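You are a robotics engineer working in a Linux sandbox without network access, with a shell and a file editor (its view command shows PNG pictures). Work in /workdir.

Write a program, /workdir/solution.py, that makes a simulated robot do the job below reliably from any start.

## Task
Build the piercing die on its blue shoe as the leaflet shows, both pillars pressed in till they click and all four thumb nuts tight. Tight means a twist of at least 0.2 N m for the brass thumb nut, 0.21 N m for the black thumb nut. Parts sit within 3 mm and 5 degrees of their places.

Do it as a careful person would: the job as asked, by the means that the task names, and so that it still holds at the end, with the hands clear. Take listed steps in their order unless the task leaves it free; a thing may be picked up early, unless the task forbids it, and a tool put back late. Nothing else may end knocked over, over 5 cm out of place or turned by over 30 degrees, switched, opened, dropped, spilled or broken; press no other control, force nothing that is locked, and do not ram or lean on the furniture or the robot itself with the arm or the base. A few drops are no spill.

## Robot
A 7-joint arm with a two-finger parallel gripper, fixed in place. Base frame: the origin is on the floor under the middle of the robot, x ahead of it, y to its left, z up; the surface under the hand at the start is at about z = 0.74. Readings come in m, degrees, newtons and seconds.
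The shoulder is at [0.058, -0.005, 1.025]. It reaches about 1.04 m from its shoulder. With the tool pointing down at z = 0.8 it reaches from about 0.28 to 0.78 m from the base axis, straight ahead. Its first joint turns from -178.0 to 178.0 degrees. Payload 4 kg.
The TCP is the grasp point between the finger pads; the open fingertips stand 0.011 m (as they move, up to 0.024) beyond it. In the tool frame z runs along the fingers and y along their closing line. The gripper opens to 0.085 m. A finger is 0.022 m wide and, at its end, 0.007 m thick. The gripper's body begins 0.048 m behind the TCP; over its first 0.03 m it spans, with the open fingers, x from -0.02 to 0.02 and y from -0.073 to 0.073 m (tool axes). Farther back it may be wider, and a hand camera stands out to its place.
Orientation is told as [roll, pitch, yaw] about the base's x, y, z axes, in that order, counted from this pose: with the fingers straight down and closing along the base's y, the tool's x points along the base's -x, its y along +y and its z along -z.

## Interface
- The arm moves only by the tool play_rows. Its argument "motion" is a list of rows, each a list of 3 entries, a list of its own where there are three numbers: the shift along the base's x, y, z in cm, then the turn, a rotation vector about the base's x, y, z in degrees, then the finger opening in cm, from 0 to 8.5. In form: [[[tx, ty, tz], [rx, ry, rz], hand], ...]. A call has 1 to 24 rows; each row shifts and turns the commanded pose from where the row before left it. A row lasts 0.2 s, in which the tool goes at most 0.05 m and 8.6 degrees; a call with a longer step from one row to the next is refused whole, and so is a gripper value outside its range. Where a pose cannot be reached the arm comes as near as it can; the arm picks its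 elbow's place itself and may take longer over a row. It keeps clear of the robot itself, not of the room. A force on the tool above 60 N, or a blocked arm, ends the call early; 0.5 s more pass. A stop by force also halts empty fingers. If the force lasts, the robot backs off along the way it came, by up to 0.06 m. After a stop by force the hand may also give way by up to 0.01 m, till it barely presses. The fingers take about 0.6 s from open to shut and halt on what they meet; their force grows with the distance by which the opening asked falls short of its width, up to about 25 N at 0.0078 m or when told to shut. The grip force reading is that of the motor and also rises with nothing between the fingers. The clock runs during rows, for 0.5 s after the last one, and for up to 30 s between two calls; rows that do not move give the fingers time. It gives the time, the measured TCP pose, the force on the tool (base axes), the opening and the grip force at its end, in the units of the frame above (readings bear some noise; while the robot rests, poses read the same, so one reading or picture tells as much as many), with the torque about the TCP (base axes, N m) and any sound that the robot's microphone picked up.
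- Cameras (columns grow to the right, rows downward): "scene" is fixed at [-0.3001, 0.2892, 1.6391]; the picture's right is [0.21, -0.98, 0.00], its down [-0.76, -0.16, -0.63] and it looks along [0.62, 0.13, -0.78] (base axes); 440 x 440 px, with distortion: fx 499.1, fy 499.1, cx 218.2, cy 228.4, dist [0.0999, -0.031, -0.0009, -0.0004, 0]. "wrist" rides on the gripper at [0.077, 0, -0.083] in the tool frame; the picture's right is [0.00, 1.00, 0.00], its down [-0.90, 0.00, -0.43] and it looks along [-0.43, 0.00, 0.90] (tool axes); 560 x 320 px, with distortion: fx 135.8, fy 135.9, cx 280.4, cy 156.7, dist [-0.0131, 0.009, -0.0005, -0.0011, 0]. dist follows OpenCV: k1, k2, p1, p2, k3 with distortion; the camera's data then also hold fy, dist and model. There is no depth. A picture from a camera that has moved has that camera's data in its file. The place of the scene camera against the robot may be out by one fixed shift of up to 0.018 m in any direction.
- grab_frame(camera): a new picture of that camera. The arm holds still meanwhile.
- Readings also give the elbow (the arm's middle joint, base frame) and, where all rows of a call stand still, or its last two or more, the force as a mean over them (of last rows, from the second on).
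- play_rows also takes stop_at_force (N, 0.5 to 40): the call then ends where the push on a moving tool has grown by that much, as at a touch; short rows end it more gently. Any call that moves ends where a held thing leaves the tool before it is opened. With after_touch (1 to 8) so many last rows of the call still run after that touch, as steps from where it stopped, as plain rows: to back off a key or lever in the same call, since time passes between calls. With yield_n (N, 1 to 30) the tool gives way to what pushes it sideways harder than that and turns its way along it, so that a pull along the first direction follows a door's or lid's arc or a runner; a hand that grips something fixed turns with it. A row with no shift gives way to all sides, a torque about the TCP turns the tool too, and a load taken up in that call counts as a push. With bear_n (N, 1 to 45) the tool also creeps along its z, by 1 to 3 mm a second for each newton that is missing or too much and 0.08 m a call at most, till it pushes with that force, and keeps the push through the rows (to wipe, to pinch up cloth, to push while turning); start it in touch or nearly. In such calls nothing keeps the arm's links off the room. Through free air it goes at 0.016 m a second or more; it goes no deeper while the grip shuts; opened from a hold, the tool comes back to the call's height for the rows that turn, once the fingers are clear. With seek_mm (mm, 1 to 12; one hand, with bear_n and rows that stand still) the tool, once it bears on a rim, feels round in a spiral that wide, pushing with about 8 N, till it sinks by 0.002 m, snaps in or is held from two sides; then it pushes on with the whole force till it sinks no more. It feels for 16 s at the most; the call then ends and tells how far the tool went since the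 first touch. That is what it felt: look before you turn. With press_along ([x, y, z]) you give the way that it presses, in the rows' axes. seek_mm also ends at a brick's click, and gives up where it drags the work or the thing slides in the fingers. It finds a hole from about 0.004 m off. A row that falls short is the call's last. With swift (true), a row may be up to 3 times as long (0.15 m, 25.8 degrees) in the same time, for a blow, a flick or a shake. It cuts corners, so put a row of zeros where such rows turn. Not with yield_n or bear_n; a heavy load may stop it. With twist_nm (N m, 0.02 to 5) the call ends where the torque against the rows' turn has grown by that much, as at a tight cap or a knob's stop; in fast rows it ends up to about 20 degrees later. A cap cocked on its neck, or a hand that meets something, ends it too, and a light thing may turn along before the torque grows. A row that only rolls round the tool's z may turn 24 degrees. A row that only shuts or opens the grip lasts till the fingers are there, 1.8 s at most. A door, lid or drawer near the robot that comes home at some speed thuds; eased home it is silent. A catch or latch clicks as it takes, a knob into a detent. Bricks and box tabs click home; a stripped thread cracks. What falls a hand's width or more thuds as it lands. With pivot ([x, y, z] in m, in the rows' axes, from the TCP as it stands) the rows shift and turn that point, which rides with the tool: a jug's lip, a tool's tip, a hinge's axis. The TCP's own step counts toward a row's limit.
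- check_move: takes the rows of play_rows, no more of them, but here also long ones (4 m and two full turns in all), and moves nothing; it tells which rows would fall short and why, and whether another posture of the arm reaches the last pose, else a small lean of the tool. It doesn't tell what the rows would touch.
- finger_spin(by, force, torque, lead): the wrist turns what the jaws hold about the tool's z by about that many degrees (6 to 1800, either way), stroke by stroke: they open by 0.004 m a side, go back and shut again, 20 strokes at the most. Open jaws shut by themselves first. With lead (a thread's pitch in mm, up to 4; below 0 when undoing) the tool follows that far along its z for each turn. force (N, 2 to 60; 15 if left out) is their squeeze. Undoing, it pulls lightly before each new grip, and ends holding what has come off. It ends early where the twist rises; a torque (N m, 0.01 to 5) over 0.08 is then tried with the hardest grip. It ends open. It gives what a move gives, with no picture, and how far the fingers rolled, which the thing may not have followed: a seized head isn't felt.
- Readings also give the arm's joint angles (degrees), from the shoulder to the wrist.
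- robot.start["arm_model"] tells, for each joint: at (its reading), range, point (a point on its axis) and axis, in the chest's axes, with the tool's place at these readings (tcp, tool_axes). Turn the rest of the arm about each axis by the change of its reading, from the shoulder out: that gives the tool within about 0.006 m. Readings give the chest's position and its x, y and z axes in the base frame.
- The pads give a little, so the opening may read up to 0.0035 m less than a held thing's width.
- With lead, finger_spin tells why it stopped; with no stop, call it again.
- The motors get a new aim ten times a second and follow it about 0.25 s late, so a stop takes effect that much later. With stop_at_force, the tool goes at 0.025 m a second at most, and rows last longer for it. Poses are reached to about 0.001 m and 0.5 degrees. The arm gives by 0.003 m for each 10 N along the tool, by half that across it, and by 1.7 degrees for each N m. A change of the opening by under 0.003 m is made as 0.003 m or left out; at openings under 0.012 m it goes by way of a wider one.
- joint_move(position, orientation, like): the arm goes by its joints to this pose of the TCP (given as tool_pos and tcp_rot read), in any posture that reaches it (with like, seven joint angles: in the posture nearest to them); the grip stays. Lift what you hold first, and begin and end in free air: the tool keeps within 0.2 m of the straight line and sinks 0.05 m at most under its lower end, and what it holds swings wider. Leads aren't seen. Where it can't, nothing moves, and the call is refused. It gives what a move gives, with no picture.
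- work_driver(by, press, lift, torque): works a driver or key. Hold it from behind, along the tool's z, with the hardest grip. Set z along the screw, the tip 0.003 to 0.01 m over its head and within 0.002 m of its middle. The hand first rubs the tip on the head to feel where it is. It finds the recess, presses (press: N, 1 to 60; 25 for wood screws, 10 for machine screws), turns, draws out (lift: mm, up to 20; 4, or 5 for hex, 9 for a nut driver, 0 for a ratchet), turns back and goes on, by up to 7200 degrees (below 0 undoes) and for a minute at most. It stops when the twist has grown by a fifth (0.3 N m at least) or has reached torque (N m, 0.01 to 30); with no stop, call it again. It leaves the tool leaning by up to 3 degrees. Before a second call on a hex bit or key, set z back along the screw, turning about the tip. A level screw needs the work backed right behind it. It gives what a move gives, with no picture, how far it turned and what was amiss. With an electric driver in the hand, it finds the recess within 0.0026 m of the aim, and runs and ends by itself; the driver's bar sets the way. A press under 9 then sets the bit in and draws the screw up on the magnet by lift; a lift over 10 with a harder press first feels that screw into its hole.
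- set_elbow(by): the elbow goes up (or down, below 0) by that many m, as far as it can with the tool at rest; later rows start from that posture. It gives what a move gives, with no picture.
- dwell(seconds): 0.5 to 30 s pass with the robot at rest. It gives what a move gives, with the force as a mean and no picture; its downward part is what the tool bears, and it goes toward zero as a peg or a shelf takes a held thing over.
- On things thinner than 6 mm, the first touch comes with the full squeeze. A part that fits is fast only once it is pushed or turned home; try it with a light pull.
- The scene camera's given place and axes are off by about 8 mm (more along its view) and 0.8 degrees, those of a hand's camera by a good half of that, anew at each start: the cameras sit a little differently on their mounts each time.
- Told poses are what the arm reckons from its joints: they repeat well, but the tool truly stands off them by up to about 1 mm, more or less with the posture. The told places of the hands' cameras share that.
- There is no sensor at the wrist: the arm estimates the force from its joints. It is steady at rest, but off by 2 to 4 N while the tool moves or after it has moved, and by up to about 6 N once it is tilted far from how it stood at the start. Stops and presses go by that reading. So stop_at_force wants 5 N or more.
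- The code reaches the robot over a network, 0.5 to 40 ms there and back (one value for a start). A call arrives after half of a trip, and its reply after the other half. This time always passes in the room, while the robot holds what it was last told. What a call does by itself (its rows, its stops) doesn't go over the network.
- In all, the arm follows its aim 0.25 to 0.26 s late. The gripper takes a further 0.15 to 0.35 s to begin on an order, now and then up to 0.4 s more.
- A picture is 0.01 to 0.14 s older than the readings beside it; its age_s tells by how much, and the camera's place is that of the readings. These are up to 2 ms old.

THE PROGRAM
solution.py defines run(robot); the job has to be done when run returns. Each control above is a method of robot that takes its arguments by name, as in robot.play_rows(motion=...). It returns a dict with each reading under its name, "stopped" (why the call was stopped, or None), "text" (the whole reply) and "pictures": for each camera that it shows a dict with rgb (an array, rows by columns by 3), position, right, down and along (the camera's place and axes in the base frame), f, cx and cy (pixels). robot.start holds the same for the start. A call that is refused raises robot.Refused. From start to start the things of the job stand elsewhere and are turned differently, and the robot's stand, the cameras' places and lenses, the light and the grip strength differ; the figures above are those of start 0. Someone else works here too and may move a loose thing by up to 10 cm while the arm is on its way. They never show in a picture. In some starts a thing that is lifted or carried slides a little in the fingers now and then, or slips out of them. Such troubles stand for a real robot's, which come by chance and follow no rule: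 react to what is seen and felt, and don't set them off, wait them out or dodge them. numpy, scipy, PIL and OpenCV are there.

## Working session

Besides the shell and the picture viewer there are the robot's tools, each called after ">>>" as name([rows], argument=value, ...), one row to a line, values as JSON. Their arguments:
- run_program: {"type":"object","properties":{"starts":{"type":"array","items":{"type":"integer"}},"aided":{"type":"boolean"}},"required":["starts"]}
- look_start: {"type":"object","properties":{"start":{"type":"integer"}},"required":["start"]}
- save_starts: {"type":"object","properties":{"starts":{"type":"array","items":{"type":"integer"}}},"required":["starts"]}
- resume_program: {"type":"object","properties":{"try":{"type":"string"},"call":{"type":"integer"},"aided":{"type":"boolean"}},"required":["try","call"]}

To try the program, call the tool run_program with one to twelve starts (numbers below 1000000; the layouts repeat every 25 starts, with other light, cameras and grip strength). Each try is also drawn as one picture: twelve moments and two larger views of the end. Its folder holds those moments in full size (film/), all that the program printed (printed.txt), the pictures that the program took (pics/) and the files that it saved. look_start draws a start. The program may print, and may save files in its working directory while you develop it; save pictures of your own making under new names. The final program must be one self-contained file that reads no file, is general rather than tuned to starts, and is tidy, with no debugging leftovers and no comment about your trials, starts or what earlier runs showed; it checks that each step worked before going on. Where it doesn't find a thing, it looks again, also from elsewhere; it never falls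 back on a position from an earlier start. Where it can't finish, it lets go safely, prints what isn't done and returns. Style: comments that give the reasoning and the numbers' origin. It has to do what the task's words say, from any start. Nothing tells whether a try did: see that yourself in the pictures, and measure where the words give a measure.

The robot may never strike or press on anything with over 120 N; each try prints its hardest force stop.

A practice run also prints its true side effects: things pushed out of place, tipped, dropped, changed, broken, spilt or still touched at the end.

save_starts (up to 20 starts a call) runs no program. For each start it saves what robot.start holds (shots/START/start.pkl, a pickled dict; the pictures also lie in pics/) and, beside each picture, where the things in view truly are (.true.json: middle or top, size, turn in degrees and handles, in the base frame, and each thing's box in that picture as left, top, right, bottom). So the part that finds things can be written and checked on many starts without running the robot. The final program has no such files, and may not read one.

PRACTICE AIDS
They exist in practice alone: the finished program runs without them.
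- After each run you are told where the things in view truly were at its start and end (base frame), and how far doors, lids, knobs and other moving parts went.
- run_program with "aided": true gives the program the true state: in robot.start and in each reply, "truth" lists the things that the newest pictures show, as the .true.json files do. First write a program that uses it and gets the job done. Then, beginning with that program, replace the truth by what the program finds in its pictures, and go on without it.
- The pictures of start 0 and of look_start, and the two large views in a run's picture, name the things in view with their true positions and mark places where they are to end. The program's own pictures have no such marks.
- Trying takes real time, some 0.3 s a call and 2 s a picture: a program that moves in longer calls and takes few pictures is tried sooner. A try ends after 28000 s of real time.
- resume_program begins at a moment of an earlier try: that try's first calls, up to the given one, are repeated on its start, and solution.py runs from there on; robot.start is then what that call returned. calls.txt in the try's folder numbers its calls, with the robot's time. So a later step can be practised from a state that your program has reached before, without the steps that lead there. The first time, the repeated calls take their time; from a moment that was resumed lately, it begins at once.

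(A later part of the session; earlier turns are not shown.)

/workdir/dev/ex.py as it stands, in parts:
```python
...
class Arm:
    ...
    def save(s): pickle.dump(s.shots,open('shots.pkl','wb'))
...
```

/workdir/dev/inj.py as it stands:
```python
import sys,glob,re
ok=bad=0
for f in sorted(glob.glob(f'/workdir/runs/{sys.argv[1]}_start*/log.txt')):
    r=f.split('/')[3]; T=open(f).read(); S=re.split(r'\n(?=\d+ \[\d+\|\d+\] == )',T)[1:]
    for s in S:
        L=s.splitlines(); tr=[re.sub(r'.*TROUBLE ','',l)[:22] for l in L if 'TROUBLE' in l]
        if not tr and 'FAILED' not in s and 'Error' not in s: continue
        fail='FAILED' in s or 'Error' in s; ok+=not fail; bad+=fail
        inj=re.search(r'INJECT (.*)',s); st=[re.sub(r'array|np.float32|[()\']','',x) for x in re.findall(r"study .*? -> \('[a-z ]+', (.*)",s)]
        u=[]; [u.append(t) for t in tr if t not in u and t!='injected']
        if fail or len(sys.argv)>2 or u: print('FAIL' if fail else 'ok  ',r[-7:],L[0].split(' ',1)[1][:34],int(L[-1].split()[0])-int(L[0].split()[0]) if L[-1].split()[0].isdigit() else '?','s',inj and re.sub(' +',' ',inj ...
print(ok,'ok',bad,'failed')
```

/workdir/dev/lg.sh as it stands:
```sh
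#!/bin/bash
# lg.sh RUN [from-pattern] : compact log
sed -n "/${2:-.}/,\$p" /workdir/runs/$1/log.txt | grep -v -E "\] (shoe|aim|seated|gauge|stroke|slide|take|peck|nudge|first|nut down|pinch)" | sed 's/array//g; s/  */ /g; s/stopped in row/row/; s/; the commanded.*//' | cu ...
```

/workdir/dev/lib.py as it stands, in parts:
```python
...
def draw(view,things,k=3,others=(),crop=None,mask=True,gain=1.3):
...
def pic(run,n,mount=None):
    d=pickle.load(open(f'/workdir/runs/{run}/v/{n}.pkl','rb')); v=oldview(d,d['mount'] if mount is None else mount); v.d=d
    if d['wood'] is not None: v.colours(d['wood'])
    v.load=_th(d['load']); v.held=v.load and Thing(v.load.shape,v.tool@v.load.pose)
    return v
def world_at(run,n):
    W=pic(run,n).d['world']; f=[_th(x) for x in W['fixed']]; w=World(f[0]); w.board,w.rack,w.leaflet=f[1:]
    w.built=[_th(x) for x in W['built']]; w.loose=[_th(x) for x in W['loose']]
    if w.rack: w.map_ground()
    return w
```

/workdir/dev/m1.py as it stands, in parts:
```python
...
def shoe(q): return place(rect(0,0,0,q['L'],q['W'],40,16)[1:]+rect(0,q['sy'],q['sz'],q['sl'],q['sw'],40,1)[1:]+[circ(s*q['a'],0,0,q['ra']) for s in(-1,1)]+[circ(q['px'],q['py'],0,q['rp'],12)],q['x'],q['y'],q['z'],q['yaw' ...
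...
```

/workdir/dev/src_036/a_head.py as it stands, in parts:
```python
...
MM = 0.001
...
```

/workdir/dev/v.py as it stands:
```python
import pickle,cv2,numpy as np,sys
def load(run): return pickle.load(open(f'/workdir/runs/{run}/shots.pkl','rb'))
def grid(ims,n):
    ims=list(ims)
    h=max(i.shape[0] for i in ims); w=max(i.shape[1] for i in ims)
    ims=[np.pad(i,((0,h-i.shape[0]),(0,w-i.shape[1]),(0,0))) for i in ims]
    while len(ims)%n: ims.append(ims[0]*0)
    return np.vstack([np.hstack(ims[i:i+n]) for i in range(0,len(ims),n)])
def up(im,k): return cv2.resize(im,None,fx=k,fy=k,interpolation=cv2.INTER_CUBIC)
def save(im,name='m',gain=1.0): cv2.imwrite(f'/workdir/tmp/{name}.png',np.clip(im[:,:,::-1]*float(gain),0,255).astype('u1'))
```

>>> run_program(starts=[86,87,88,89,90,91,92,93,94,95,96,97])

```text
start 86: the program ran to its end; ended at 1847 s after 959 calls; force stops 0; side effects: none; picture: runs/036_start86/film.png
truly, at the start (base frame, m): die spring middle [0.428, -0.124, 0.779], turned 90.0 degrees; die spring middle [0.535, -0.193, 0.779], turned -67.0 degrees; die block middle [0.423, 0.422, 0.76], turned 174.0 degrees; stripper plate middle [0.308, 0.329, 0.758], turned 85.0 degrees; punch holder middle [0.367, 0.091, 0.775], turned -93.0 degrees; shank plate middle [0.424, -0.283, 0.779], turned 5.0 degrees; stop pin middle [0.595, 0.27, 0.785], turned -90.0 degrees; die button middle [0.619, 0.115, 0.76], turned 100.0 degrees; piercing punch middle [0.525, 0.41, 0.785], turned -90.0 degrees; die button middle [0.434, -0.072, 0.76], turned 151.0 degrees; piercing punch middle [0.525, 0.35, 0.785], turned -90.0 degrees; die button middle [0.301, -0.234, 0.76], turned 83.0 degrees; piercing punch middle [0.525, 0.29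, 0.785], turned -90.0 degrees; guide pillar middle [0.595, 0.405, 0.825], turned -90.0 degrees; guide pillar middle [0.595, 0.335, 0.825], turned -90.0 degrees; brass thumb nut middle [0.661, -0.281, 0.75], turned -111.0 degrees
truly, at the end (base frame, m): die spring middle [0.516, 0.171, 0.807], turned 121.0 degrees; die spring middle [0.515, -0.029, 0.807], turned -79.0 degrees; die block middle [0.515, 0.07, 0.782], turned -90.0 degrees; stripper plate middle [0.515, 0.07, 0.796], turned 90.0 degrees; punch holder middle [0.515, 0.07, 0.857], turned -90.0 degrees; shank plate middle [0.515, 0.07, 0.88], turned 90.0 degrees; guide pillar middle [0.515, -0.03, 0.818], turned -151.0 degrees; guide pillar middle [0.515, 0.17, 0.818], turned -96.0 degrees; black thumb nut middle [0.515, 0.12, 0.886], turned 94.0 degrees; black thumb nut middle [0.515, 0.02, 0.886], turned 139.0 degrees; die shoe middle [0.515, 0.07, 0.781], turned -90.0 degrees; die parts board middle [0.465, 0.07, 0.761], turned -90.0 degrees; piercing die leaflet middle [0.768, 0.035, 0.873], turned -89.0 degrees
19 built

start 87: the program ran to its end; ended at 3566 s after 1751 calls; force stops 0; side effects: none; picture: runs/036_start87/film.png
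truly, at the start (base frame, m): die spring middle [0.584, 0.385, 0.779], turned 179.0 degrees; die spring middle [0.73, 0.269, 0.779], turned -10.0 degrees; die block middle [0.173, 0.59, 0.76], turned -45.0 degrees; stripper plate middle [0.059, 0.563, 0.758], turned 119.0 degrees; punch holder middle [0.313, 0.296, 0.775], turned -66.0 degrees; shank plate middle [0.537, 0.077, 0.779], turned -127.0 degrees; stop pin middle [0.336, 0.647, 0.785], turned -45.0 degrees; die button middle [0.592, 0.313, 0.76], turned -83.0 degrees; piercing punch middle [0.187, 0.696, 0.785], turned -45.0 degrees; die button middle [0.457, 0.173, 0.76], turned 32.0 degrees; piercing punch middle [0.23, 0.654, 0.785], turned -45.0 degrees; die button middle [0.526, 0.164, 0.76], turned 134.0 degrees; piercing punch middle [0.272, 0.612, 0.785], turned -45.0 degrees; guide pillar middle [0.24, 0.742, 0.825], turned -45.0 degrees; guide pillar middle [0.29, 0.693, 0.825], turned -45.0 degrees; brass thumb nut middle [0.167, 0.375, 0.759], turned -79.0 degrees
truly, at the end (base frame, m): die spring middle [0.351, 0.52, 0.807], turned -152.0 degrees; die spring middle [0.492, 0.379, 0.807], turned 20.0 degrees; die block middle [0.421, 0.449, 0.782], turned -45.0 degrees; stripper plate middle [0.421, 0.45, 0.796], turned 135.0 degrees; punch holder middle [0.421, 0.45, 0.857], turned 135.0 degrees; shank plate middle [0.421, 0.449, 0.88], turned -45.0 degrees; guide pillar middle [0.35, 0.52, 0.818], turned -92.0 degrees; guide pillar middle [0.492, 0.379, 0.818], turned 174.0 degrees; black thumb nut middle [0.456, 0.414, 0.886], turned -131.0 degrees; black thumb nut middle [0.385, 0.485, 0.886], turned -82.0 degrees; die parts board middle [0.386, 0.414, 0.761], turned -45.0 degrees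; die shoe middle [0.421, 0.449, 0.781], turned -45.0 degrees
FAILED piercing punch piercing punch: the fingers did not close on it squarely
19 built

start 88: the program ran to its end; ended at 3572 s after 1635 calls; force stops 0; side effects: none; picture: runs/036_start88/film.png
truly, at the start (base frame, m): die spring middle [0.54, 0.228, 0.779], turned -123.0 degrees; die spring middle [0.566, 0.382, 0.779], turned -135.0 degrees; die block middle [0.12, 0.53, 0.76], turned 96.0 degrees; stripper plate middle [0.094, 0.407, 0.758], turned -44.0 degrees; punch holder middle [0.291, 0.307, 0.775], turned -68.0 degrees; shank plate middle [0.493, 0.045, 0.779], turned -51.0 degrees; stop pin middle [0.336, 0.576, 0.785], turned -45.0 degrees; die button middle [0.376, 0.184, 0.76], turned -8.0 degrees; piercing punch middle [0.187, 0.626, 0.785], turned -45.0 degrees; die button middle [0.482, 0.473, 0.76], turned -54.0 degrees; piercing punch middle [0.23, 0.583, 0.785], turned -45.0 degrees; die button middle [0.724, 0.257, 0.76], turned 0.0 degrees; piercing punch middle [0.272, 0.541, 0.785], turned -45.0 degrees; guide pillar middle [0.24, 0.672, 0.825], turned -45.0 degrees; guide pillar middle [0.29, 0.622, 0.825], turned -45.0 degrees; brass thumb nut middle [0.699, 0.211, 0.759], turned 108.0 degrees
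truly, at the end (base frame, m): die spring middle [0.491, 0.309, 0.807], turned 6.0 degrees; die spring middle [0.351, 0.45, 0.807], turned -135.0 degrees; die block middle [0.422, 0.379, 0.782], turned 135.0 degrees; stripper plate middle [0.422, 0.379, 0.796], turned -45.0 degrees; punch holder middle [0.421, 0.379, 0.857], turned 135.0 degrees; shank plate middle [0.421, 0.38, 0.88], turned 135.0 degrees; guide pillar middle [0.35, 0.449, 0.818], turned -30.0 degrees; guide pillar middle [0.492, 0.308, 0.818], turned -124.0 degrees; black thumb nut middle [0.457, 0.344, 0.886], turned 116.0 degrees; black thumb nut middle [0.386, 0.415, 0.886], turned 27.0 degrees; die parts board middle [0.386, 0.343, 0.761], turned -45.0 degrees; die shoe middle [0.421, 0.379, 0.781], turned -45.0 degrees
19 built

start 89: the program ran to its end; ended at 2728 s after 1338 calls; force stops 0; side effects: none; picture: runs/036_start89/film.png
truly, at the start (base frame, m): die spring middle [0.576, 0.305, 0.779], turned 132.0 degrees; die spring middle [0.716, 0.232, 0.779], turned 90.0 degrees; die block middle [0.164, 0.45, 0.76], turned -140.0 degrees; stripper plate middle [0.032, 0.51, 0.758], turned -153.0 degrees; punch holder middle [0.308, 0.265, 0.775], turned -45.0 degrees; shank plate middle [0.541, 0.118, 0.779], turned 24.0 degrees; stop pin middle [0.336, 0.576, 0.785], turned -45.0 degrees; die button middle [0.438, 0.075, 0.76], turned -12.0 degrees; piercing punch middle [0.187, 0.626, 0.785], turned -45.0 degrees; die button middle [0.499, 0.418, 0.76], turned 1.0 degrees; piercing punch middle [0.23, 0.583, 0.785], turned -45.0 degrees; die button middle [0.624, 0.229, 0.76], turned -145.0 degrees; piercing punch middle [0.272, 0.541, 0.785],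 turned -45.0 degrees; guide pillar middle [0.24, 0.672, 0.825], turned -45.0 degrees; guide pillar middle [0.29, 0.622, 0.825], turned -45.0 degrees; brass thumb nut middle [0.655, 0.255, 0.759], turned -169.0 degrees
truly, at the end (base frame, m): die spring middle [0.491, 0.307, 0.807], turned -66.0 degrees; die spring middle [0.35, 0.449, 0.807], turned 168.0 degrees; die block middle [0.421, 0.379, 0.782], turned -45.0 degrees; stripper plate middle [0.421, 0.379, 0.796], turned -45.0 degrees; punch holder middle [0.421, 0.378, 0.857], turned 135.0 degrees; shank plate middle [0.261, 0.225, 0.77], turned 137.0 degrees; piercing punch middle [0.421, 0.379, 0.829], turned -15.0 degrees; piercing punch middle [0.402, 0.397, 0.829], turned -16.0 degrees; piercing punch middle [0.439, 0.36, 0.829], turned -139.0 degrees; guide pillar middle [0.491, 0.308, 0.818], turned -70.0 degrees; guide pillar middle [0.35, 0.449, 0.818], turned -61.0 degrees; brass thumb nut middle [0.456, 0.343, 0.816], turned 61.0 degrees; brass thumb nut middle [0.385, 0.414, 0.816], turned 92.0 degrees; black thumb nut middle [0.566, 0.407, 0.759], turned 148.0 degrees; black thumb nut middle [0.652, 0.318, 0.759], turned -37.0 degrees; die parts board middle [0.385, 0.343, 0.761], turned -45.0 degrees
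FAILED shank plate no shank plate is to be seen
16 built

start 90: the program ran to its end; ended at 2125 s after 1083 calls; force stops 0; side effects: none; picture: runs/036_start90/film.png
truly, at the start (base frame, m): die spring middle [0.529, 0.231, 0.779], turned 143.0 degrees; die spring middle [0.712, 0.247, 0.779], turned -42.0 degrees; die block middle [0.194, 0.583, 0.76], turned -66.0 degrees; stripper plate middle [0.141, 0.499, 0.758], turned 127.0 degrees; punch holder middle [0.33, 0.346, 0.775], turned -61.0 degrees; shank plate middle [0.535, 0.137, 0.779], turned -51.0 degrees; stop pin middle [0.336, 0.647, 0.785], turned -45.0 degrees; die button middle [0.251, 0.313, 0.76], turned 130.0 degrees; piercing punch middle [0.187, 0.696, 0.785], turned -45.0 degrees; die button middle [0.395, 0.173, 0.76], turned 162.0 degrees; piercing punch middle [0.23, 0.654, 0.785], turned -45.0 degrees; die button middle [0.744, 0.28, 0.76], turned -31.0 degrees; piercing punch middle [0.272, 0.612, 0.785], turned -45.0 degrees; guide pillar middle [0.24, 0.742, 0.825], turned -45.0 degrees; guide pillar middle [0.29, 0.693, 0.825], turned -45.0 degrees; brass thumb nut middle [0.46, 0.087, 0.759], turned 159.0 degrees
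truly, at the end (base frame, m): die spring middle [0.35, 0.521, 0.807], turned 168.0 degrees; die spring middle [0.492, 0.379, 0.807], turned -12.0 degrees; die block middle [0.421, 0.449, 0.782], turned 135.0 degrees; stripper plate middle [0.421, 0.449, 0.796], turned -45.0 degrees; punch holder middle [0.421, 0.449, 0.857], turned 135.0 degrees; shank plate middle [0.421, 0.45, 0.88], turned 135.0 degrees; guide pillar middle [0.491, 0.378, 0.818], turned -75.0 degrees; guide pillar middle [0.35, 0.52, 0.818], turned -61.0 degrees; black thumb nut middle [0.385, 0.485, 0.886], turned -49.0 degrees; black thumb nut middle [0.456, 0.414, 0.886], turned -74.0 degrees; die parts board middle [0.385, 0.414, 0.761], turned -45.0 degrees; die shoe middle [0.421, 0.449, 0.781], turned -45.0 degrees
19 built

start 91: the program ran to its end; ended at 1496 s after 797 calls; force stops 0; side effects: none; picture: runs/036_start91/film.png
truly, at the start (base frame, m): die spring middle [0.564, 0.447, 0.779], turned 162.0 degrees; die spring middle [0.614, 0.204, 0.779], turned 1.0 degrees; die block middle [0.129, 0.629, 0.76], turned -66.0 degrees; stripper plate middle [0.196, 0.486, 0.758], turned -153.0 degrees; punch holder middle [0.343, 0.301, 0.775], turned -45.0 degrees; shank plate middle [0.573, 0.071, 0.779], turned 48.0 degrees; stop pin middle [0.371, 0.612, 0.785], turned -45.0 degrees; die button middle [0.569, 0.312, 0.76], turned 53.0 degrees; piercing punch middle [0.223, 0.661, 0.785], turned -45.0 degrees; die button middle [0.452, 0.279, 0.76], turned -168.0 degrees; piercing punch middle [0.265, 0.619, 0.785], turned -45.0 degrees; die button middle [0.405, 0.316, 0.76], turned 54.0 degrees; piercing punch middle [0.308, 0.576, 0.785],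 turned -45.0 degrees; guide pillar middle [0.276, 0.707, 0.825], turned -45.0 degrees; guide pillar middle [0.325, 0.658, 0.825], turned -45.0 degrees; brass thumb nut middle [0.425, 0.135, 0.759], turned -177.0 degrees
truly, at the end (base frame, m): die spring middle [0.386, 0.485, 0.807], turned 176.0 degrees; die spring middle [0.527, 0.343, 0.807], turned 16.0 degrees; die block middle [0.456, 0.414, 0.782], turned -45.0 degrees; stripper plate middle [0.456, 0.414, 0.796], turned -45.0 degrees; punch holder middle [0.456, 0.414, 0.857], turned 135.0 degrees; shank plate middle [0.455, 0.414, 0.88], turned 135.0 degrees; guide pillar middle [0.527, 0.343, 0.818], turned -90.0 degrees; guide pillar middle [0.385, 0.485, 0.818], turned -60.0 degrees; black thumb nut middle [0.491, 0.379, 0.886], turned 80.0 degrees; black thumb nut middle [0.42, 0.449, 0.886], turned -1.0 degrees; die parts board middle [0.421, 0.378, 0.761], turned -45.0 degrees; die shoe middle [0.456, 0.414, 0.781], turned -45.0 degrees
19 built

start 92: the program ran to its end; ended at 2253 s after 1096 calls; force stops 0; side effects: none; picture: runs/036_start92/film.png
truly, at the start (base frame, m): die spring middle [0.48, 0.254, 0.779], turned -24.0 degrees; die spring middle [0.537, 0.199, 0.779], turned 41.0 degrees; die block middle [0.279, 0.484, 0.76], turned -45.0 degrees; stripper plate middle [0.19, 0.428, 0.758], turned 44.0 degrees; punch holder middle [0.409, 0.176, 0.775], turned -56.0 degrees; shank plate middle [0.608, 0.099, 0.779], turned 45.0 degrees; stop pin middle [0.442, 0.541, 0.785], turned -45.0 degrees; die button middle [0.672, -0.028, 0.76], turned -150.0 degrees; piercing punch middle [0.293, 0.59, 0.785], turned -45.0 degrees; die button middle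 [0.571, 0.139, 0.76], turned -112.0 degrees; piercing punch middle [0.336, 0.548, 0.785], turned -45.0 degrees; die button middle [0.831, 0.187, 0.76], turned 161.0 degrees; piercing punch middle [0.378, 0.506, 0.785], turned -45.0 degrees; guide pillar middle [0.346, 0.636, 0.825], turned -45.0 degrees; guide pillar middle [0.396, 0.587, 0.825], turned -45.0 degrees; brass thumb nut middle [0.754, 0.247, 0.759], turned -91.0 degrees
truly, at the end (base frame, m): die spring middle [0.456, 0.414, 0.807], turned -9.0 degrees; die spring middle [0.598, 0.271, 0.807], turned -114.0 degrees; die block middle [0.527, 0.343, 0.782], turned 135.0 degrees; stripper plate middle [0.527, 0.343, 0.796], turned -45.0 degrees; punch holder middle [0.527, 0.344, 0.857], turned 135.0 degrees; shank plate middle [0.527, 0.344, 0.88], turned -45.0 degrees; guide pillar middle [0.456, 0.414, 0.818], turned -89.0 degrees; guide pillar middle [0.598, 0.272, 0.818], turned 155.0 degrees; brass thumb nut middle [0.492, 0.378, 0.816], turned -160.0 degrees; brass thumb nut middle [0.562, 0.308, 0.816], turned 160.0 degrees; black thumb nut middle [0.492, 0.379, 0.886], turned 85.0 degrees; black thumb nut middle [0.562, 0.308, 0.886], turned -152.0 degrees; die parts board middle [0.492, 0.308, 0.761], turned -45.0 degrees; die shoe middle [0.527, 0.343, 0.781], turned -45.0 degrees
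19 built

start 93: the program ran to its end; ended at 622 s after 349 calls; force stops 0; side effects: none; picture: runs/036_start93/film.png
truly, at the start (base frame, m): die spring middle [0.648, 0.188, 0.779], turned -45.0 degrees; die spring middle [0.55, 0.199, 0.779], turned -36.0 degrees; die block middle [0.194, 0.386, 0.76], turned 35.0 degrees; stripper plate middle [0.064, 0.493, 0.758], turned 177.0 degrees; punch holder middle [0.345, 0.25, 0.775], turned 119.0 degrees; shank plate middle [0.499, 0.067, 0.779], turned -45.0 degrees; stop pin middle [0.336, 0.576, 0.785], turned -45.0 degrees; die button middle [0.586, 0.037, 0.76], turned -128.0 degrees; piercing punch middle [0.187, 0.626, 0.785], turned -45.0 degrees; die button middle [0.469, 0.161, 0.76], turned 122.0 degrees; piercing punch middle [0.23, 0.583, 0.785], turned -45.0 degrees; die button middle [0.554, 0.255, 0.76], turned -36.0 degrees; piercing punch middle [0.272, 0.541, 0.785], turned -45.0 degrees; guide pillar middle [0.24, 0.672, 0.825], turned -45.0 degrees; guide pillar middle [0.29, 0.622, 0.825], turned -45.0 degrees; brass thumb nut middle [0.503, 0.429, 0.759], turned -165.0 degrees
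truly, at the end (base frame, m): die spring middle [0.648, 0.188, 0.779], turned -45.0 degrees; die spring middle [0.55, 0.199, 0.779], turned -36.0 degrees; die block middle [0.421, 0.378, 0.782], turned 135.0 degrees; stripper plate middle [0.408, 0.392, 0.809], turned 141.0 degrees; punch holder middle [0.345, 0.25, 0.775], turned 119.0 degrees; shank plate middle [0.525, 0.016, 0.779], turned -46.0 degrees; stop pin middle [0.443, 0.401, 0.777], turned -89.0 degrees; piercing punch middle [0.187, 0.626, 0.785], turned -45.0 degrees; piercing punch middle [0.23, 0.583, 0.785], turned -45.0 degrees; piercing punch middle [0.272, 0.541, 0.785], turned -45.0 degrees; guide pillar middle [0.24, 0.672, 0.825], turned -45.0 degrees; guide pillar middle [0.29, 0.622, 0.825], turned -45.0 degrees; brass thumb nut middle [0.503, 0.429, 0.759], turned -165.0 degrees; brass thumb nut middle [0.565, 0.378, 0.759], turned 15.0 degrees; black thumb nut middle [0.623, 0.112, 0.759], turned 71.0 degrees; black thumb nut middle [0.412, 0.07, 0.759], turned 21.0 degrees
FAILED stripper plate no stripper plate is to be seen
5 built

start 94: the program ran to its end; ended at 2221 s after 1163 calls; force stops 0; side effects: none; picture: runs/036_start94/film.png
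truly, at the start (base frame, m): die spring middle [0.525, 0.146, 0.779], turned 84.0 degrees; die spring middle [0.596, 0.243, 0.779], turned -44.0 degrees; die block middle [0.226, 0.417, 0.76], turned 35.0 degrees; stripper plate middle [0.143, 0.627, 0.758], turned -4.0 degrees; punch holder middle [0.413, 0.291, 0.775], turned -53.0 degrees; shank plate middle [0.716, 0.182, 0.779], turned 53.0 degrees; stop pin middle [0.371, 0.612, 0.785], turned -45.0 degrees; die button middle [0.462, 0.154, 0.76], turned 106.0 degrees; piercing punch middle [0.223, 0.661, 0.785], turned -45.0 degrees; die button middle [0.666, 0.385, 0.76], turned 145.0 degrees; piercing punch middle [0.265, 0.619, 0.785], turned -45.0 degrees; die button middle [0.615, 0.051, 0.76], turned 129.0 degrees; piercing punch middle [0.308, 0.576, 0.785], turned -45.0 degrees; guide pillar middle [0.276, 0.707, 0.825], turned -45.0 degrees; guide pillar middle [0.325, 0.658, 0.825], turned -45.0 degrees; brass thumb nut middle [0.502, 0.488, 0.759], turned 114.0 degrees
truly, at the end (base frame, m): die spring middle [0.386, 0.485, 0.807], turned 130.0 degrees; die spring middle [0.527, 0.343, 0.807], turned -44.0 degrees; die block middle [0.456, 0.415, 0.782], turned 135.0 degrees; stripper plate middle [0.456, 0.415, 0.796], turned 135.0 degrees; punch holder middle [0.456, 0.415, 0.857], turned 135.0 degrees; shank plate middle [0.457, 0.414, 0.88], turned 135.0 degrees; guide pillar middle [0.527, 0.343, 0.818], turned -91.0 degrees; guide pillar middle [0.386, 0.485, 0.818], turned -88.0 degrees; black thumb nut middle [0.492, 0.379, 0.886], turned -64.0 degrees; black thumb nut middle [0.421, 0.45, 0.886], turned 56.0 degrees; die parts board middle [0.421, 0.379, 0.761], turned -45.0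 degrees; die shoe middle [0.456, 0.414, 0.781], turned -45.0 degrees
19 built

start 95: the program ran to its end; ended at 2833 s after 1404 calls; force stops 0; side effects: none; picture: runs/036_start95/film.png
truly, at the start (base frame, m): die spring middle [0.557, -0.207, 0.779], turned 176.0 degrees; die spring middle [0.695, -0.307, 0.755], turned 102.0 degrees; die block middle [0.442, 0.278, 0.76], turned 71.0 degrees; stripper plate middle [0.33, 0.246, 0.758], turned 111.0 degrees; punch holder middle [0.334, -0.011, 0.775], turned -64.0 degrees; shank plate middle [0.301, -0.26, 0.779], turned -112.0 degrees; stop pin middle [0.595, 0.22, 0.785], turned -90.0 degrees; die button middle [0.635, 0.144, 0.76], turned -46.0 degrees; piercing punch middle [0.525, 0.36, 0.785], turned -90.0 degrees; die button middle [0.611, -0.034, 0.76], turned 45.0 degrees; piercing punch middle [0.525, 0.3, 0.785], turned -90.0 degrees; die button middle [0.446, -0.163, 0.76], turned -44.0 degrees; piercing punch middle [0.525, 0.24, 0.785], turned -90.0 degrees; guide pillar middle [0.595, 0.355, 0.825], turned -90.0 degrees; guide pillar middle [0.595, 0.285, 0.825], turned -90.0 degrees; brass thumb nut middle [0.502, -0.134, 0.759], turned -98.0 degrees
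truly, at the end (base frame, m): die spring middle [0.515, 0.12, 0.807], turned -155.0 degrees; die spring middle [0.516, -0.079, 0.807], turned 121.0 degrees; die block middle [0.516, 0.021, 0.782], turned 90.0 degrees; stripper plate middle [0.516, 0.021, 0.796], turned -90.0 degrees; punch holder middle [0.515, 0.021, 0.857], turned 90.0 degrees; shank plate middle [0.515, 0.02, 0.88], turned -90.0 degrees; guide pillar middle [0.515, -0.08, 0.818], turned -142.0 degrees; guide pillar middle [0.515, 0.12, 0.818], turned -106.0 degrees; black thumb nut middle [0.515, 0.071, 0.886], turned -166.0 degrees; black thumb nut middle [0.515, -0.029, 0.886], turned 26.0 degrees; die shoe middle [0.515, 0.02, 0.781], turned -90.0 degrees; die parts board middle [0.465, 0.02, 0.761], turned -90.0 degrees; piercing die leaflet middle [0.783, 0.016, 0.873], turned -87.0 degrees
19 built

start 96: the program ran to its end; ended at 2230 s after 1114 calls; force stops 0; side effects: none; picture: runs/036_start96/film.png
truly, at the start (base frame, m): die spring middle [0.662, 0.212, 0.779], turned 18.0 degrees; die spring middle [0.716, 0.243, 0.779], turned 45.0 degrees; die block middle [0.11, 0.543, 0.76], turned -130.0 degrees; stripper plate middle [0.118, 0.415, 0.758], turned 9.0 degrees; punch holder middle [0.321, 0.314, 0.775], turned 140.0 degrees; shank plate middle [0.372, 0.109, 0.779], turned -39.0 degrees; stop pin middle [0.336, 0.576, 0.785], turned -45.0 degrees; die button middle [0.639, 0.127, 0.76], turned 92.0 degrees; piercing punch middle [0.187, 0.626, 0.785], turned -45.0 degrees; die button middle [0.458, 0.454, 0.76], turned 86.0 degrees; piercing punch middle [0.23, 0.583, 0.785], turned -45.0 degrees; die button middle [0.521, 0.107, 0.76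], turned -130.0 degrees; piercing punch middle [0.272, 0.541, 0.785], turned -45.0 degrees; guide pillar middle [0.24, 0.672, 0.825], turned -45.0 degrees; guide pillar middle [0.29, 0.622, 0.825], turned -45.0 degrees; brass thumb nut middle [0.571, 0.004, 0.759], turned -54.0 degrees
truly, at the end (base frame, m): die spring middle [0.35, 0.45, 0.807], turned 63.0 degrees; die spring middle [0.492, 0.308, 0.807], turned 61.0 degrees; die block middle [0.421, 0.378, 0.782], turned -45.0 degrees; stripper plate middle [0.421, 0.379, 0.796], turned 135.0 degrees; punch holder middle [0.421, 0.379, 0.857], turned -45.0 degrees; shank plate middle [0.421, 0.379, 0.88], turned 135.0 degrees; guide pillar middle [0.492, 0.308, 0.818], turned 113.0 degrees; guide pillar middle [0.35, 0.449, 0.818], turned 17.0 degrees; black thumb nut middle [0.456, 0.343, 0.886], turned -76.0 degrees; black thumb nut middle [0.385, 0.414, 0.886], turned 93.0 degrees; die parts board middle [0.385, 0.343, 0.761], turned -45.0 degrees; die shoe middle [0.421, 0.378, 0.781], turned -45.0 degrees
19 built

start 97: the program ran to its end; ended at 2341 s after 1101 calls; force stops 0; side effects: none; picture: runs/036_start97/film.png
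truly, at the start (base frame, m): die spring middle [0.759, 0.192, 0.779], turned 158.0 degrees; die spring middle [0.615, 0.324, 0.779], turned -29.0 degrees; die block middle [0.148, 0.541, 0.76], turned 108.0 degrees; stripper plate middle [0.146, 0.375, 0.758], turned 101.0 degrees; punch holder middle [0.343, 0.23, 0.775], turned -45.0 degrees; shank plate middle [0.501, 0.059, 0.779], turned 41.0 degrees; stop pin middle [0.371, 0.541, 0.785], turned -45.0 degrees; die button middle [0.459, 0.456, 0.76], turned 99.0 degrees; piercing punch middle [0.223, 0.59, 0.785], turned -45.0 degrees; die button middle [0.345, 0.293, 0.76], turned -67.0 degrees; piercing punch middle [0.265, 0.548, 0.785], turned -45.0 degrees; die button middle [0.583, 0.057, 0.76], turned 8.0 degrees; piercing punch middle [0.308, 0.506, 0.785], turned -45.0 degrees; guide pillar middle [0.276, 0.636, 0.825], turned -45.0 degrees; guide pillar middle [0.325, 0.587, 0.825], turned -45.0 degrees; brass thumb nut middle [0.482, 0.182, 0.759], turned 179.0 degrees
truly, at the end (base frame, m): die spring middle [0.527, 0.272, 0.807], turned 173.0 degrees; die spring middle [0.386, 0.414, 0.807], turned -15.0 degrees; die block middle [0.456, 0.344, 0.782], turned -45.0 degrees; stripper plate middle [0.457, 0.343, 0.796], turned -45.0 degrees; punch holder middle [0.456, 0.344, 0.857], turned 135.0 degrees; shank plate middle [0.491, 0.148, 0.77], turned 28.0 degrees; piercing punch middle [0.475, 0.326, 0.829], turned -19.0 degrees; piercing punch middle [0.456, 0.344, 0.829], turned -135.0 degrees; piercing punch middle [0.438, 0.362, 0.829], turned -105.0 degrees; guide pillar middle [0.527, 0.273, 0.818], turned -97.0 degrees; guide pillar middle [0.385, 0.414, 0.818], turned -59.0 degrees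; black thumb nut middle [0.52, -0.045, 0.759], turned 14.0 degrees; die parts board middle [0.421, 0.308, 0.761], turned -45.0 degrees; die shoe middle [0.456, 0.343, 0.781], turned -45.0 degrees
FAILED piercing punch no piercing punch is to be seen
FAILED shank plate no shank plate is to be seen
16 built
```

```bash
cd /workdir/dev; python3 inj.py 036 2>&1 | cut -c1-200; for s in 89 97; do ./lg.sh 036_start$s '== 16' 22 140; done; ./lg.sh 036_start93 '== 5 ' 12 140; grep seated ../runs/036_start93/log.txt | tail -1
```

```text
ok   start87 [161|38] == 4 die button 26.0 118 s None  ['the arm was held up (s'] | 0.57, [172.1, -53.2, -14. ], 0.0, 1
ok   start87 [278|66] == 7 brass thumb nut 50.0 105 s None  ['it slipped out of the '] | 0.59, [-127.6, -229. , -15. ], 0.0, 39
ok   start87 [543|120] == 12 punch holder 0.0 119 s None  ['it slipped out of the '] | 0.55, [ 31.4, -182.7, 1. ], 0.0, 58
ok   start87 [605|137] == 13 piercing punch -26 229 s 16 20 [-26. -0. 171.] aside ['the arm was held up (s'] | 0.56, [13.5, -8.5, 83.5], 87.3, -13
FAIL start87 [763|171] == 15 piercing punch 26. 1320 s None aside ['the arm was held up (s', 'it is not home', 'the fingers did not cl'] | 0.52, [-29.5, -75.5, -4.5], 64.0, 107
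ok   start87 [1399|400] == 17 black thumb nut - 397 s 5 31 [309. -27. 174.] aside ['the arm was held up (s', 'the fingers did not cl'] | 0.54, [344.9, -42.7, -15. ], 0.0, -69
ok   start88 [371|98] == 7 brass thumb nut 50.0 283 s None  ['the arm was held up (s', 'it is no longer where '] | 0.57, [ 71.7, 86.2, -15. ], 0.0, 67
ok   start88 [701|195] == 11 die spring 100.0 234 s None  ['the fingers met someth', 'the arm was held up (s'] | 0.56, [ 23.8, 184.1, -19.4], 89.5, 174
ok   start88 [923|252] == 14 piercing punch 0.0 1173 s 3 29 [-323. 15. 215.] asideasideasideasideasideaside ['the fingers did not cl', 'it is no longer where '] | 0.33, [ 9. , -30.4, 63.6], 95.1, 181
ok   start89 [371|87] == 9 guide pillar 100.0 660 s 23 32 [ 74. 16. 166.] asideaside ['it slipped out of the ', 'the arm was held up (s'] | 0.6, [ 83.1, 123.5, -15. ], 0.0, 84
FAIL start89 [933|233] == 16 shank plate 0.0 871 s 15 22 [ 22. -1. 159.] asideasideasideasideasideasideaside ['the fingers did not cl'] | 0.44, [ -6. , -180.9, -4.3], 90.8, 92
ok   start91 [95|24] == 2 die button -26.0 99 s None  ['the fingers met someth'] | 0.52, [ 7.7, -86.5, -14. ], 0.0, -15
ok   start92 [271|61] == 6 brass thumb nut -50. 237 s 14 24 [-15. 23. 84.] aside ['the fingers did not cl'] | 0.56, [ 83.2, 102.5, -14.7], 175.5, -5
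ok   start92 [525|130] == 9 guide pillar 100.0 462 s None  ['it is no longer where '] | 0.29, [-158.3, -15.1, 8.4], 91.9, -87
FAIL start93 [274|71] == 5 stripper plate 0.0 144 s 19 23 [-22. -0. 80.]  [] | 
ok   start94 [100|32] == 1 die block 0.0 202 s 10 18 [-47. -19. 82.]  ['it slipped out of the '] | 0.63, [-166.5, -159.3, -14. ], 0.0, 178
ok   start94 [357|97] == 6 brass thumb nut -50. 207 s 13 19 [-86. 85. 84.]  ['the fingers did not cl'] | 0.63, [-92.8, 98.8, -15. ], 0.0, 85
ok   start94 [461|129] == 7 brass thumb nut 50. 169 s None asideaside ['the arm was held up (s'] | 0.55, [-115.8, 42.6, 12.2], 88.3, 35
ok   start95 [986|241] == 15 piercing punch 26. 468 s 22 31 [ 65. -14. 194.] asideasideasideasideaside ['the fingers did not cl'] | 0.53, [260.6, -60.8, -17. ], 88.5, 151
ok   start95 [1278|310] == 17 black thumb nut - 108 s None  ['the fingers did not cl'] | 0.59, [226. , 83.2, -15. ], 0.0, 196
ok   start96 [449|106] == 9 guide pillar 100.0 467 s 25 32 [100. -1. 166.] aside ['it is not home'] | 0.4, [ 83.4, 153.1, -14. ], 85.3, -100
FAIL start97 [726|176] == 15 piercing punch 26. 599 s 13 46 [-133. 58. 180.] aside ['it slipped out of the ', 'it is not home'] | 0.51, [-248.6, 47.5, 13. ], 85.9, 34
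FAIL start97 [991|256] == 16 shank plate 0.0 245 s 15 24 [ 54. -22. 158.]  [] | 0.58, [363.9, 52.1, -15. ], 0.0, -62
80 ok 5 failed
1857 [933|233] == 16 shank plate 0.0
1857 [933|233] plan shank plate 0.0 0.1 lean 0 0 wrist 10 88
1862 [936|234] again shank plate 0.71 [ 0. -1. 0.]
1868 [939|234] grip 0.0359 [ 0.2 -0.2 -0.2]
1876 [943|235] INJECT 15 22 [ 22. -1. 159.]
1877 [944|235] TROUBLE injected
1944 [977|249] study shank plate -> ('shank plate', (0.44), ([ -6. , -180.9, -4.3]), (90.8), 92)
1944 [977|249] aside shank plate 0.1 0.8 lean 1 47 wrist 84 -5 tilt 43
1953 [980|250] again shank plate 0.5 [0. 0. 0.]
1959 [983|250] grip 0.01 [ 0. 0.7 -0. ]
1959 [983|250] TROUBLE the fingers did not close on it squarely
2060 [1032|272] study shank plate -> ('shank plate', (0.33), ([297. , 323.1, 3.6]), (132.1), 167)
2079 [1039|275] study shank plate -> ('shank plate', (0.44), ([ -5.8, -186.5, -4.3]), (90.6), 92)
2079 [1039|275] aside shank plate 0.1 0.8 lean 1 47 wrist -96 6 tilt 43
2090 [1042|276] again shank plate 0.44 [ 0. -1. 0.]
2096 [1045|276] grip 0.01 [-0. 0. 0.4]
2096 [1045|276] TROUBLE the fingers did not close on it squarely
2166 [1078|290] study shank plate -> ('shank plate', (0.43), ([ -5.6, -192.7, -4.6]), (90.9), 92)
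2166 [1078|290] aside shank plate 1.1 0.8 lean 1 47 wrist 84 -5 tilt 43
2174 [1081|291] again shank plate 0.51 [ 0. -0. 0.]
2181 [1084|291] grip 0.01 [0.3 0.4 0.2]
2181 [1084|291] TROUBLE the fingers did not close on it squarely
2096 [991|256] == 16 shank plate 0.0
2096 [991|256] plan shank plate 0.0 0.1 lean 0 0 wrist 32 -86
2101 [994|257] again shank plate 0.61 [-1. 0. 0.]
2108 [997|257] grip 0.0355 [ 0.6 0.2 -0.4]
2115 [1001|258] INJECT 15 24 [ 54. -22. 158.]
2116 [1002|258] TROUBLE injected
2193 [1037|272] study black thumb nut -> ('black thumb nut', (0.58), ([363.9, 52.1, -15. ]), (0.0), -62)
2244 [1060|283] study shank plate -> ('shank plate', (0.37), ([ 163.1, -112.7, -3.8]), (90.8), 163)
2292 [1083|294] study shank plate -> ('shank plate', (0.36), ([ 163.3, -112.7, -3.8]), (90.5), 163)
2311 [1090|297] study black thumb nut -> ('black thumb nut', (0.29), ([ 151.5, -113.6, 5.4]), (39.7), 68)
2330 [1097|300] study black thumb nut -> ('black thumb nut', (0.22), ([ 358.9, -253. , 6.4]), (90.5), 134)
2330 [1097|300] FAILED shank plate no shank plate is to be seen
2330 [1097|300] Stopped: no shank plate is to be seen. Not fitted: shank plate, black thumb nut, black thumb nut.
2341 [1101|300] END
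478 [274|71] == 5 stripper plate 0.0
478 [274|71] plan stripper plate 0.1 0.1 lean 0 0 wrist 85 86
487 [278|72] again stripper plate 0.61 [0. 1. 0.]
493 [281|72] grip 0.0359 [ 0.1 -0.3 -0. ]
501 [285|73] INJECT 19 23 [-22. -0. 80.]
502 [286|73] TROUBLE injected
612 [345|100] FAILED stripper plate no stripper plate is to be seen
612 [345|100] Stopped: no stripper plate is to be seen. Not fitted: stripper plate, brass thumb nut, brass thumb nut, guide pillar, guide pi
622 [349|100] END
523 [297|76] seated 0.22 [ 0.5 -0.5  1. ] 5.4
```

```bash
cd /workdir/dev; cat > t49.py <<'E'
"""t49 RUN:PIC:x,y,z:half ... crops round shoe-frame points of the three pictures before PIC"""
from lib import *
ims=[]
for a in sys.argv[1:]:
    r,n,p,h=a.split(':'); n=int(n); r='036_start'+r if len(r)<4 else r
    for j in range(n-3,n):
        v=pic(r,j); w=world_at(r,j); ims.append(cv2.resize(draw(v,[],4,crop=(w.shoe.pose(np.array(eval(p))*MM),int(h)),mask=False),(400,400),interpolation=cv2.INTER_AREA))
save(grid(ims,3))
E
python3 t49.py 89:249:-6,-181,-4:70 97:283:163,-113,-4:70 93:76:-20,0,30:70
```

```text
(no output)
```

View /workdir/tmp/m.png

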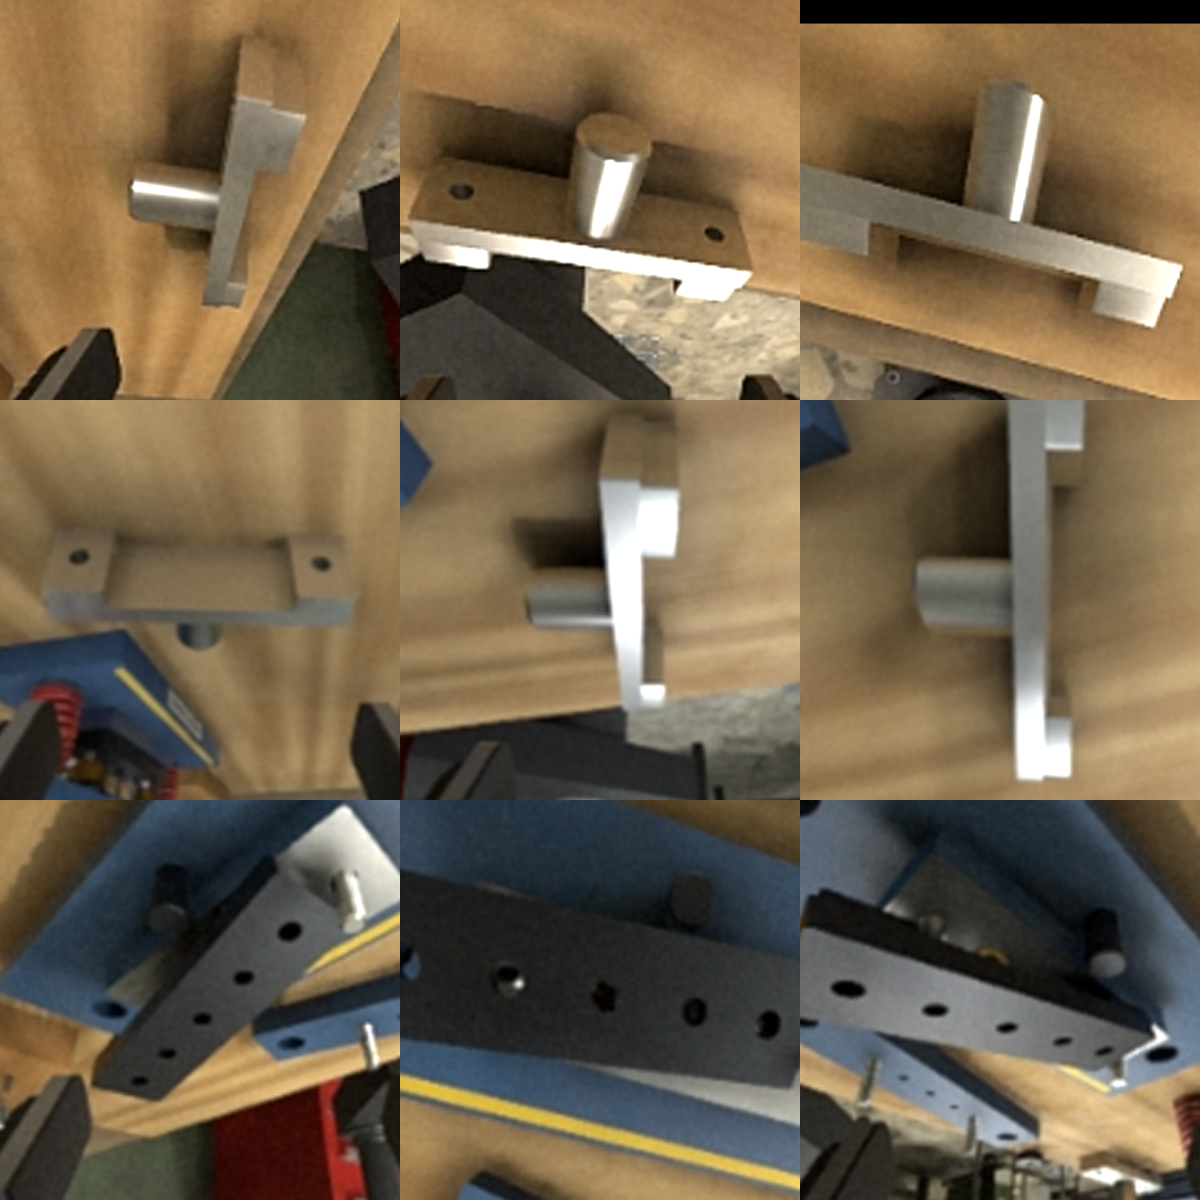

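```bash
cd /workdir/dev; f(){ sed -n "/$2/,/$3/p" ../runs/036_start$1/log.txt | grep -E "TROUBLE|INJECT|study|aside|plan|grip|rake|touched|seated|pressed|==|down|<" | sed 's/array//g; s/  */ /g; s/piercing //g; s/the fingers//; s/^[0-9]* //; s/; the comm.*//' | cut -c1-105 | head -$4; }; f 87 '== 15' '== 16' 42; echo; f 97 '== 15' '== 16' 30; grep -h askew ../runs/036_*/log.txt | cut -d' ' -f4- | tr '\n' ';'
```

```text
[763|171] == 15 punch 26.0
[763|171] plan punch 1.3 1.8 lean 56 30 wrist -115 57
[769|172] grip 0.0129 [-0.1 0.5 0.1]
[772|173] < play_rows thud stopped in row 24: the held thing left the tool
[772|173] TROUBLE the arm was held up (stopped in row 24: the held thing left the tool
[802|184] study punch -> ('punch', (0.52), ([-29.5, -75.5, -4.5]), (64.0), 107)
[802|184] aside punch 0.3 0.5 lean 16 10 wrist 8 -82 tilt 90
[809|185] grip 0.0129 [ 0. 0. -0.6]
[826|189] study punch -> ('punch', (0.48), ([ -42.9, -157.4, -16.4]), (88.0), 9)
[826|189] plan punch 1.4 1.6 lean 58 30 wrist 122 70
[833|190] grip 0.0129 [ 0.1 -0.5 0. ]
[853|192] down 7.4 [ 0.2 -0.1] [ 3. 1. -1.]
[857|193] seated 0.42 [-0.5 0. 50. ] 0.0
[861|193] touched 24.8
[862|193] pressed 6.6 False
[865|193] touched 6.9
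[866|193] pressed 7.0 False
[866|193] TROUBLE it is not home
[896|204] study punch -> ('punch', (0.22), ([415.2, 49.6, -34.6]), (93.4), -100)
[918|215] study punch -> ('punch', (0.22), ([354.2, 302.9, -4.9]), (3.2), 105)
[924|218] study punch -> ('punch', (0.29), ([284.3, 310.6, 17.2]), (64.7), -106)
[930|221] study punch -> ('punch', (0.25), ([345.3, 306. , 2. ]), (28.6), 160)
[936|224] study punch -> ('punch', (0.31), ([282.7, 327.5, -9.6]), (21.7), -34)
[936|224] plan punch 0.7 1.6 lean 45 40 wrist -18 -85
[942|225] grip 0.0 [0.4 0.4 0.1]
[942|225] TROUBLE  did not close on it squarely
[972|236] study punch -> ('punch', (0.22), ([404.1, 15.5, -20.6]), (88.9), -85)
[981|239] study punch -> ('punch', (0.21), ([416.1, 49.7, -7.1]), (114.2), 110)
[1003|250] study punch -> ('punch', (0.23), ([340.3, 328.8, -0.6]), (2.7), -2)
[1009|253] study punch -> ('punch', (0.33), ([285.3, 312.8, 20.5]), (53.4), -99)
[1009|253] plan punch 1.2 0.1 lean 53 0 wrist 7 56
[1015|254] grip 0.0 [ 0.4 0.7 -0.2]
[1015|254] TROUBLE  did not close on it squarely
[1045|265] study punch -> ('punch', (0.22), ([399.9, 16.5, -19.3]), (83.6), -97)
[1067|276] study punch -> ('punch', (0.22), ([344.5, 326.8, 1.6]), (1.9), -130)
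[1073|279] study punch -> ('punch', (0.34), ([281.8, 312.2, 18.2]), (62.3), -111)
[1073|279] plan punch 1.1 0.8 lean 60 10 wrist -65 52
[1079|280] grip 0.0 [-0.2 -0.2 -0.4]
[1079|280] TROUBLE  did not close on it squarely
[1109|291] study punch -> ('punch', (0.23), ([403.3, 7.3, -19.9]), (92.1), -82)
[1131|302] study punch -> ('punch', (0.22), ([340.3, 329.2, 1.3]), (4.2), -45)
[1137|305] study punch -> ('punch', (0.31), ([282.7, 306.3, 16.2]), (69.5), -102)

[726|176] == 15 punch 26.0
[726|176] plan punch 1.5 1.8 lean 55 30 wrist -57 -87
[732|177] grip 0.0128 [-0.2 -0. 0.2]
[734|178] < play_rows None stopped in row 6: the held thing left the tool
[734|178] TROUBLE it slipped out of 
[762|189] study punch -> ('punch', (0.51), ([-248.6, 47.5, 13. ]), (85.9), 34)
[762|189] plan punch 1.1 2.1 lean 36 50 wrist 121 -59
[768|190] grip 0.0128 [-0.1 -0.6 -0.5]
[772|191] < play_rows thud None
[772|191] INJECT 13 46 [-133. 58. 180.]
[773|191] TROUBLE injected
[801|202] study punch -> ('punch', (0.55), ([-84.9, 108.6, -16.5]), (85.2), 157)
[801|202] aside punch 0.1 0.1 lean 5 0 wrist 62 -89 tilt 90
[807|203] grip 0.0128 [-0.4 0. 0.5]
[825|207] study punch -> ('punch', (0.51), ([-223.6, -118.7, -17.1]), (87.5), 21)
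[825|207] plan punch 1.7 2.3 lean 27 60 wrist 108 -56
[831|208] grip 0.0128 [-0.1 0. -0.4]
[859|210] down 15.3 [ 1.3 -1. ] [1. 1. 3.]
[863|211] seated 0.0 [-0.5 -0.5 -1. ] 0.0
[868|211] touched 7.1
[869|211] pressed 7.2 False
[872|211] touched 7.1
[873|211] pressed 7.3 False
[873|211] TROUBLE it is not home
[902|222] study punch -> ('punch', (0.22), ([-68.8, -9.3, 123.9]), (60.1), -36)
[911|225] study punch -> ('punch', (0.25), ([-89.5, -26.1, 87.2]), (90.9), 180)
[920|228] study punch -> ('punch', (0.21), ([-63.4, -0.9, 102. ]), (48.9), -107)
[937|236] study punch -> ('punch', 0.0, ([543.5, 323.6, -15.3]), (60.0), 179)
[946|239] study punch -> ('punch', (0.24), ([-51.8, 12.7, 110.3]), (133.8), 91)
[954|242] study punch -> ('punch', (0.22), ([-70.2, 27. , 54.8]), (7.3), 99)
0.25 38 [ 3. -1. 49.];0.25 146 [-16.  -4.  40.];0.26 55 [ 5.  3. 12.];0.25 75 [-2.  5. 18.];0.26 55 [ 5.  4. 12.];0.28 65 [ 2.  6. 14.];0.22 116 [ 1.  5. 24.];0.27 85 [ 5. -2. 19.];0.22 112 [12.  7. 48.];0.22 57 [-4. -5. 17.];0.25 25 [ 3.  2. 60.];0.26 26 [ 3.  3. 60.];0.26 25 [ 3.  2. 60.];0.25 131 [ 1. -7. 24.];0.25 64 [ 5.  3. 14.];0.26 84 [-5.  4. 17.];0.59 12 [ -9. -10.   8.];0.29 86 [ 3.  9. 42.];0.2 116 [ -4. -19.  18.];0.2 42 [-4. 13. 14.];0.22 35 [ 2.  6. 14.];0.24 77 [12. -0. 13.];0.29 84 [ 1. -5. 19.];0.29 40 [ 1. -7. 21.];0.26 29 [ 12. -12.  52.];0.23 34 [-1.  5. 37.];0.25 35 [-1.  5. 36.];0.25 35 [-1.  4. 35.];
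```

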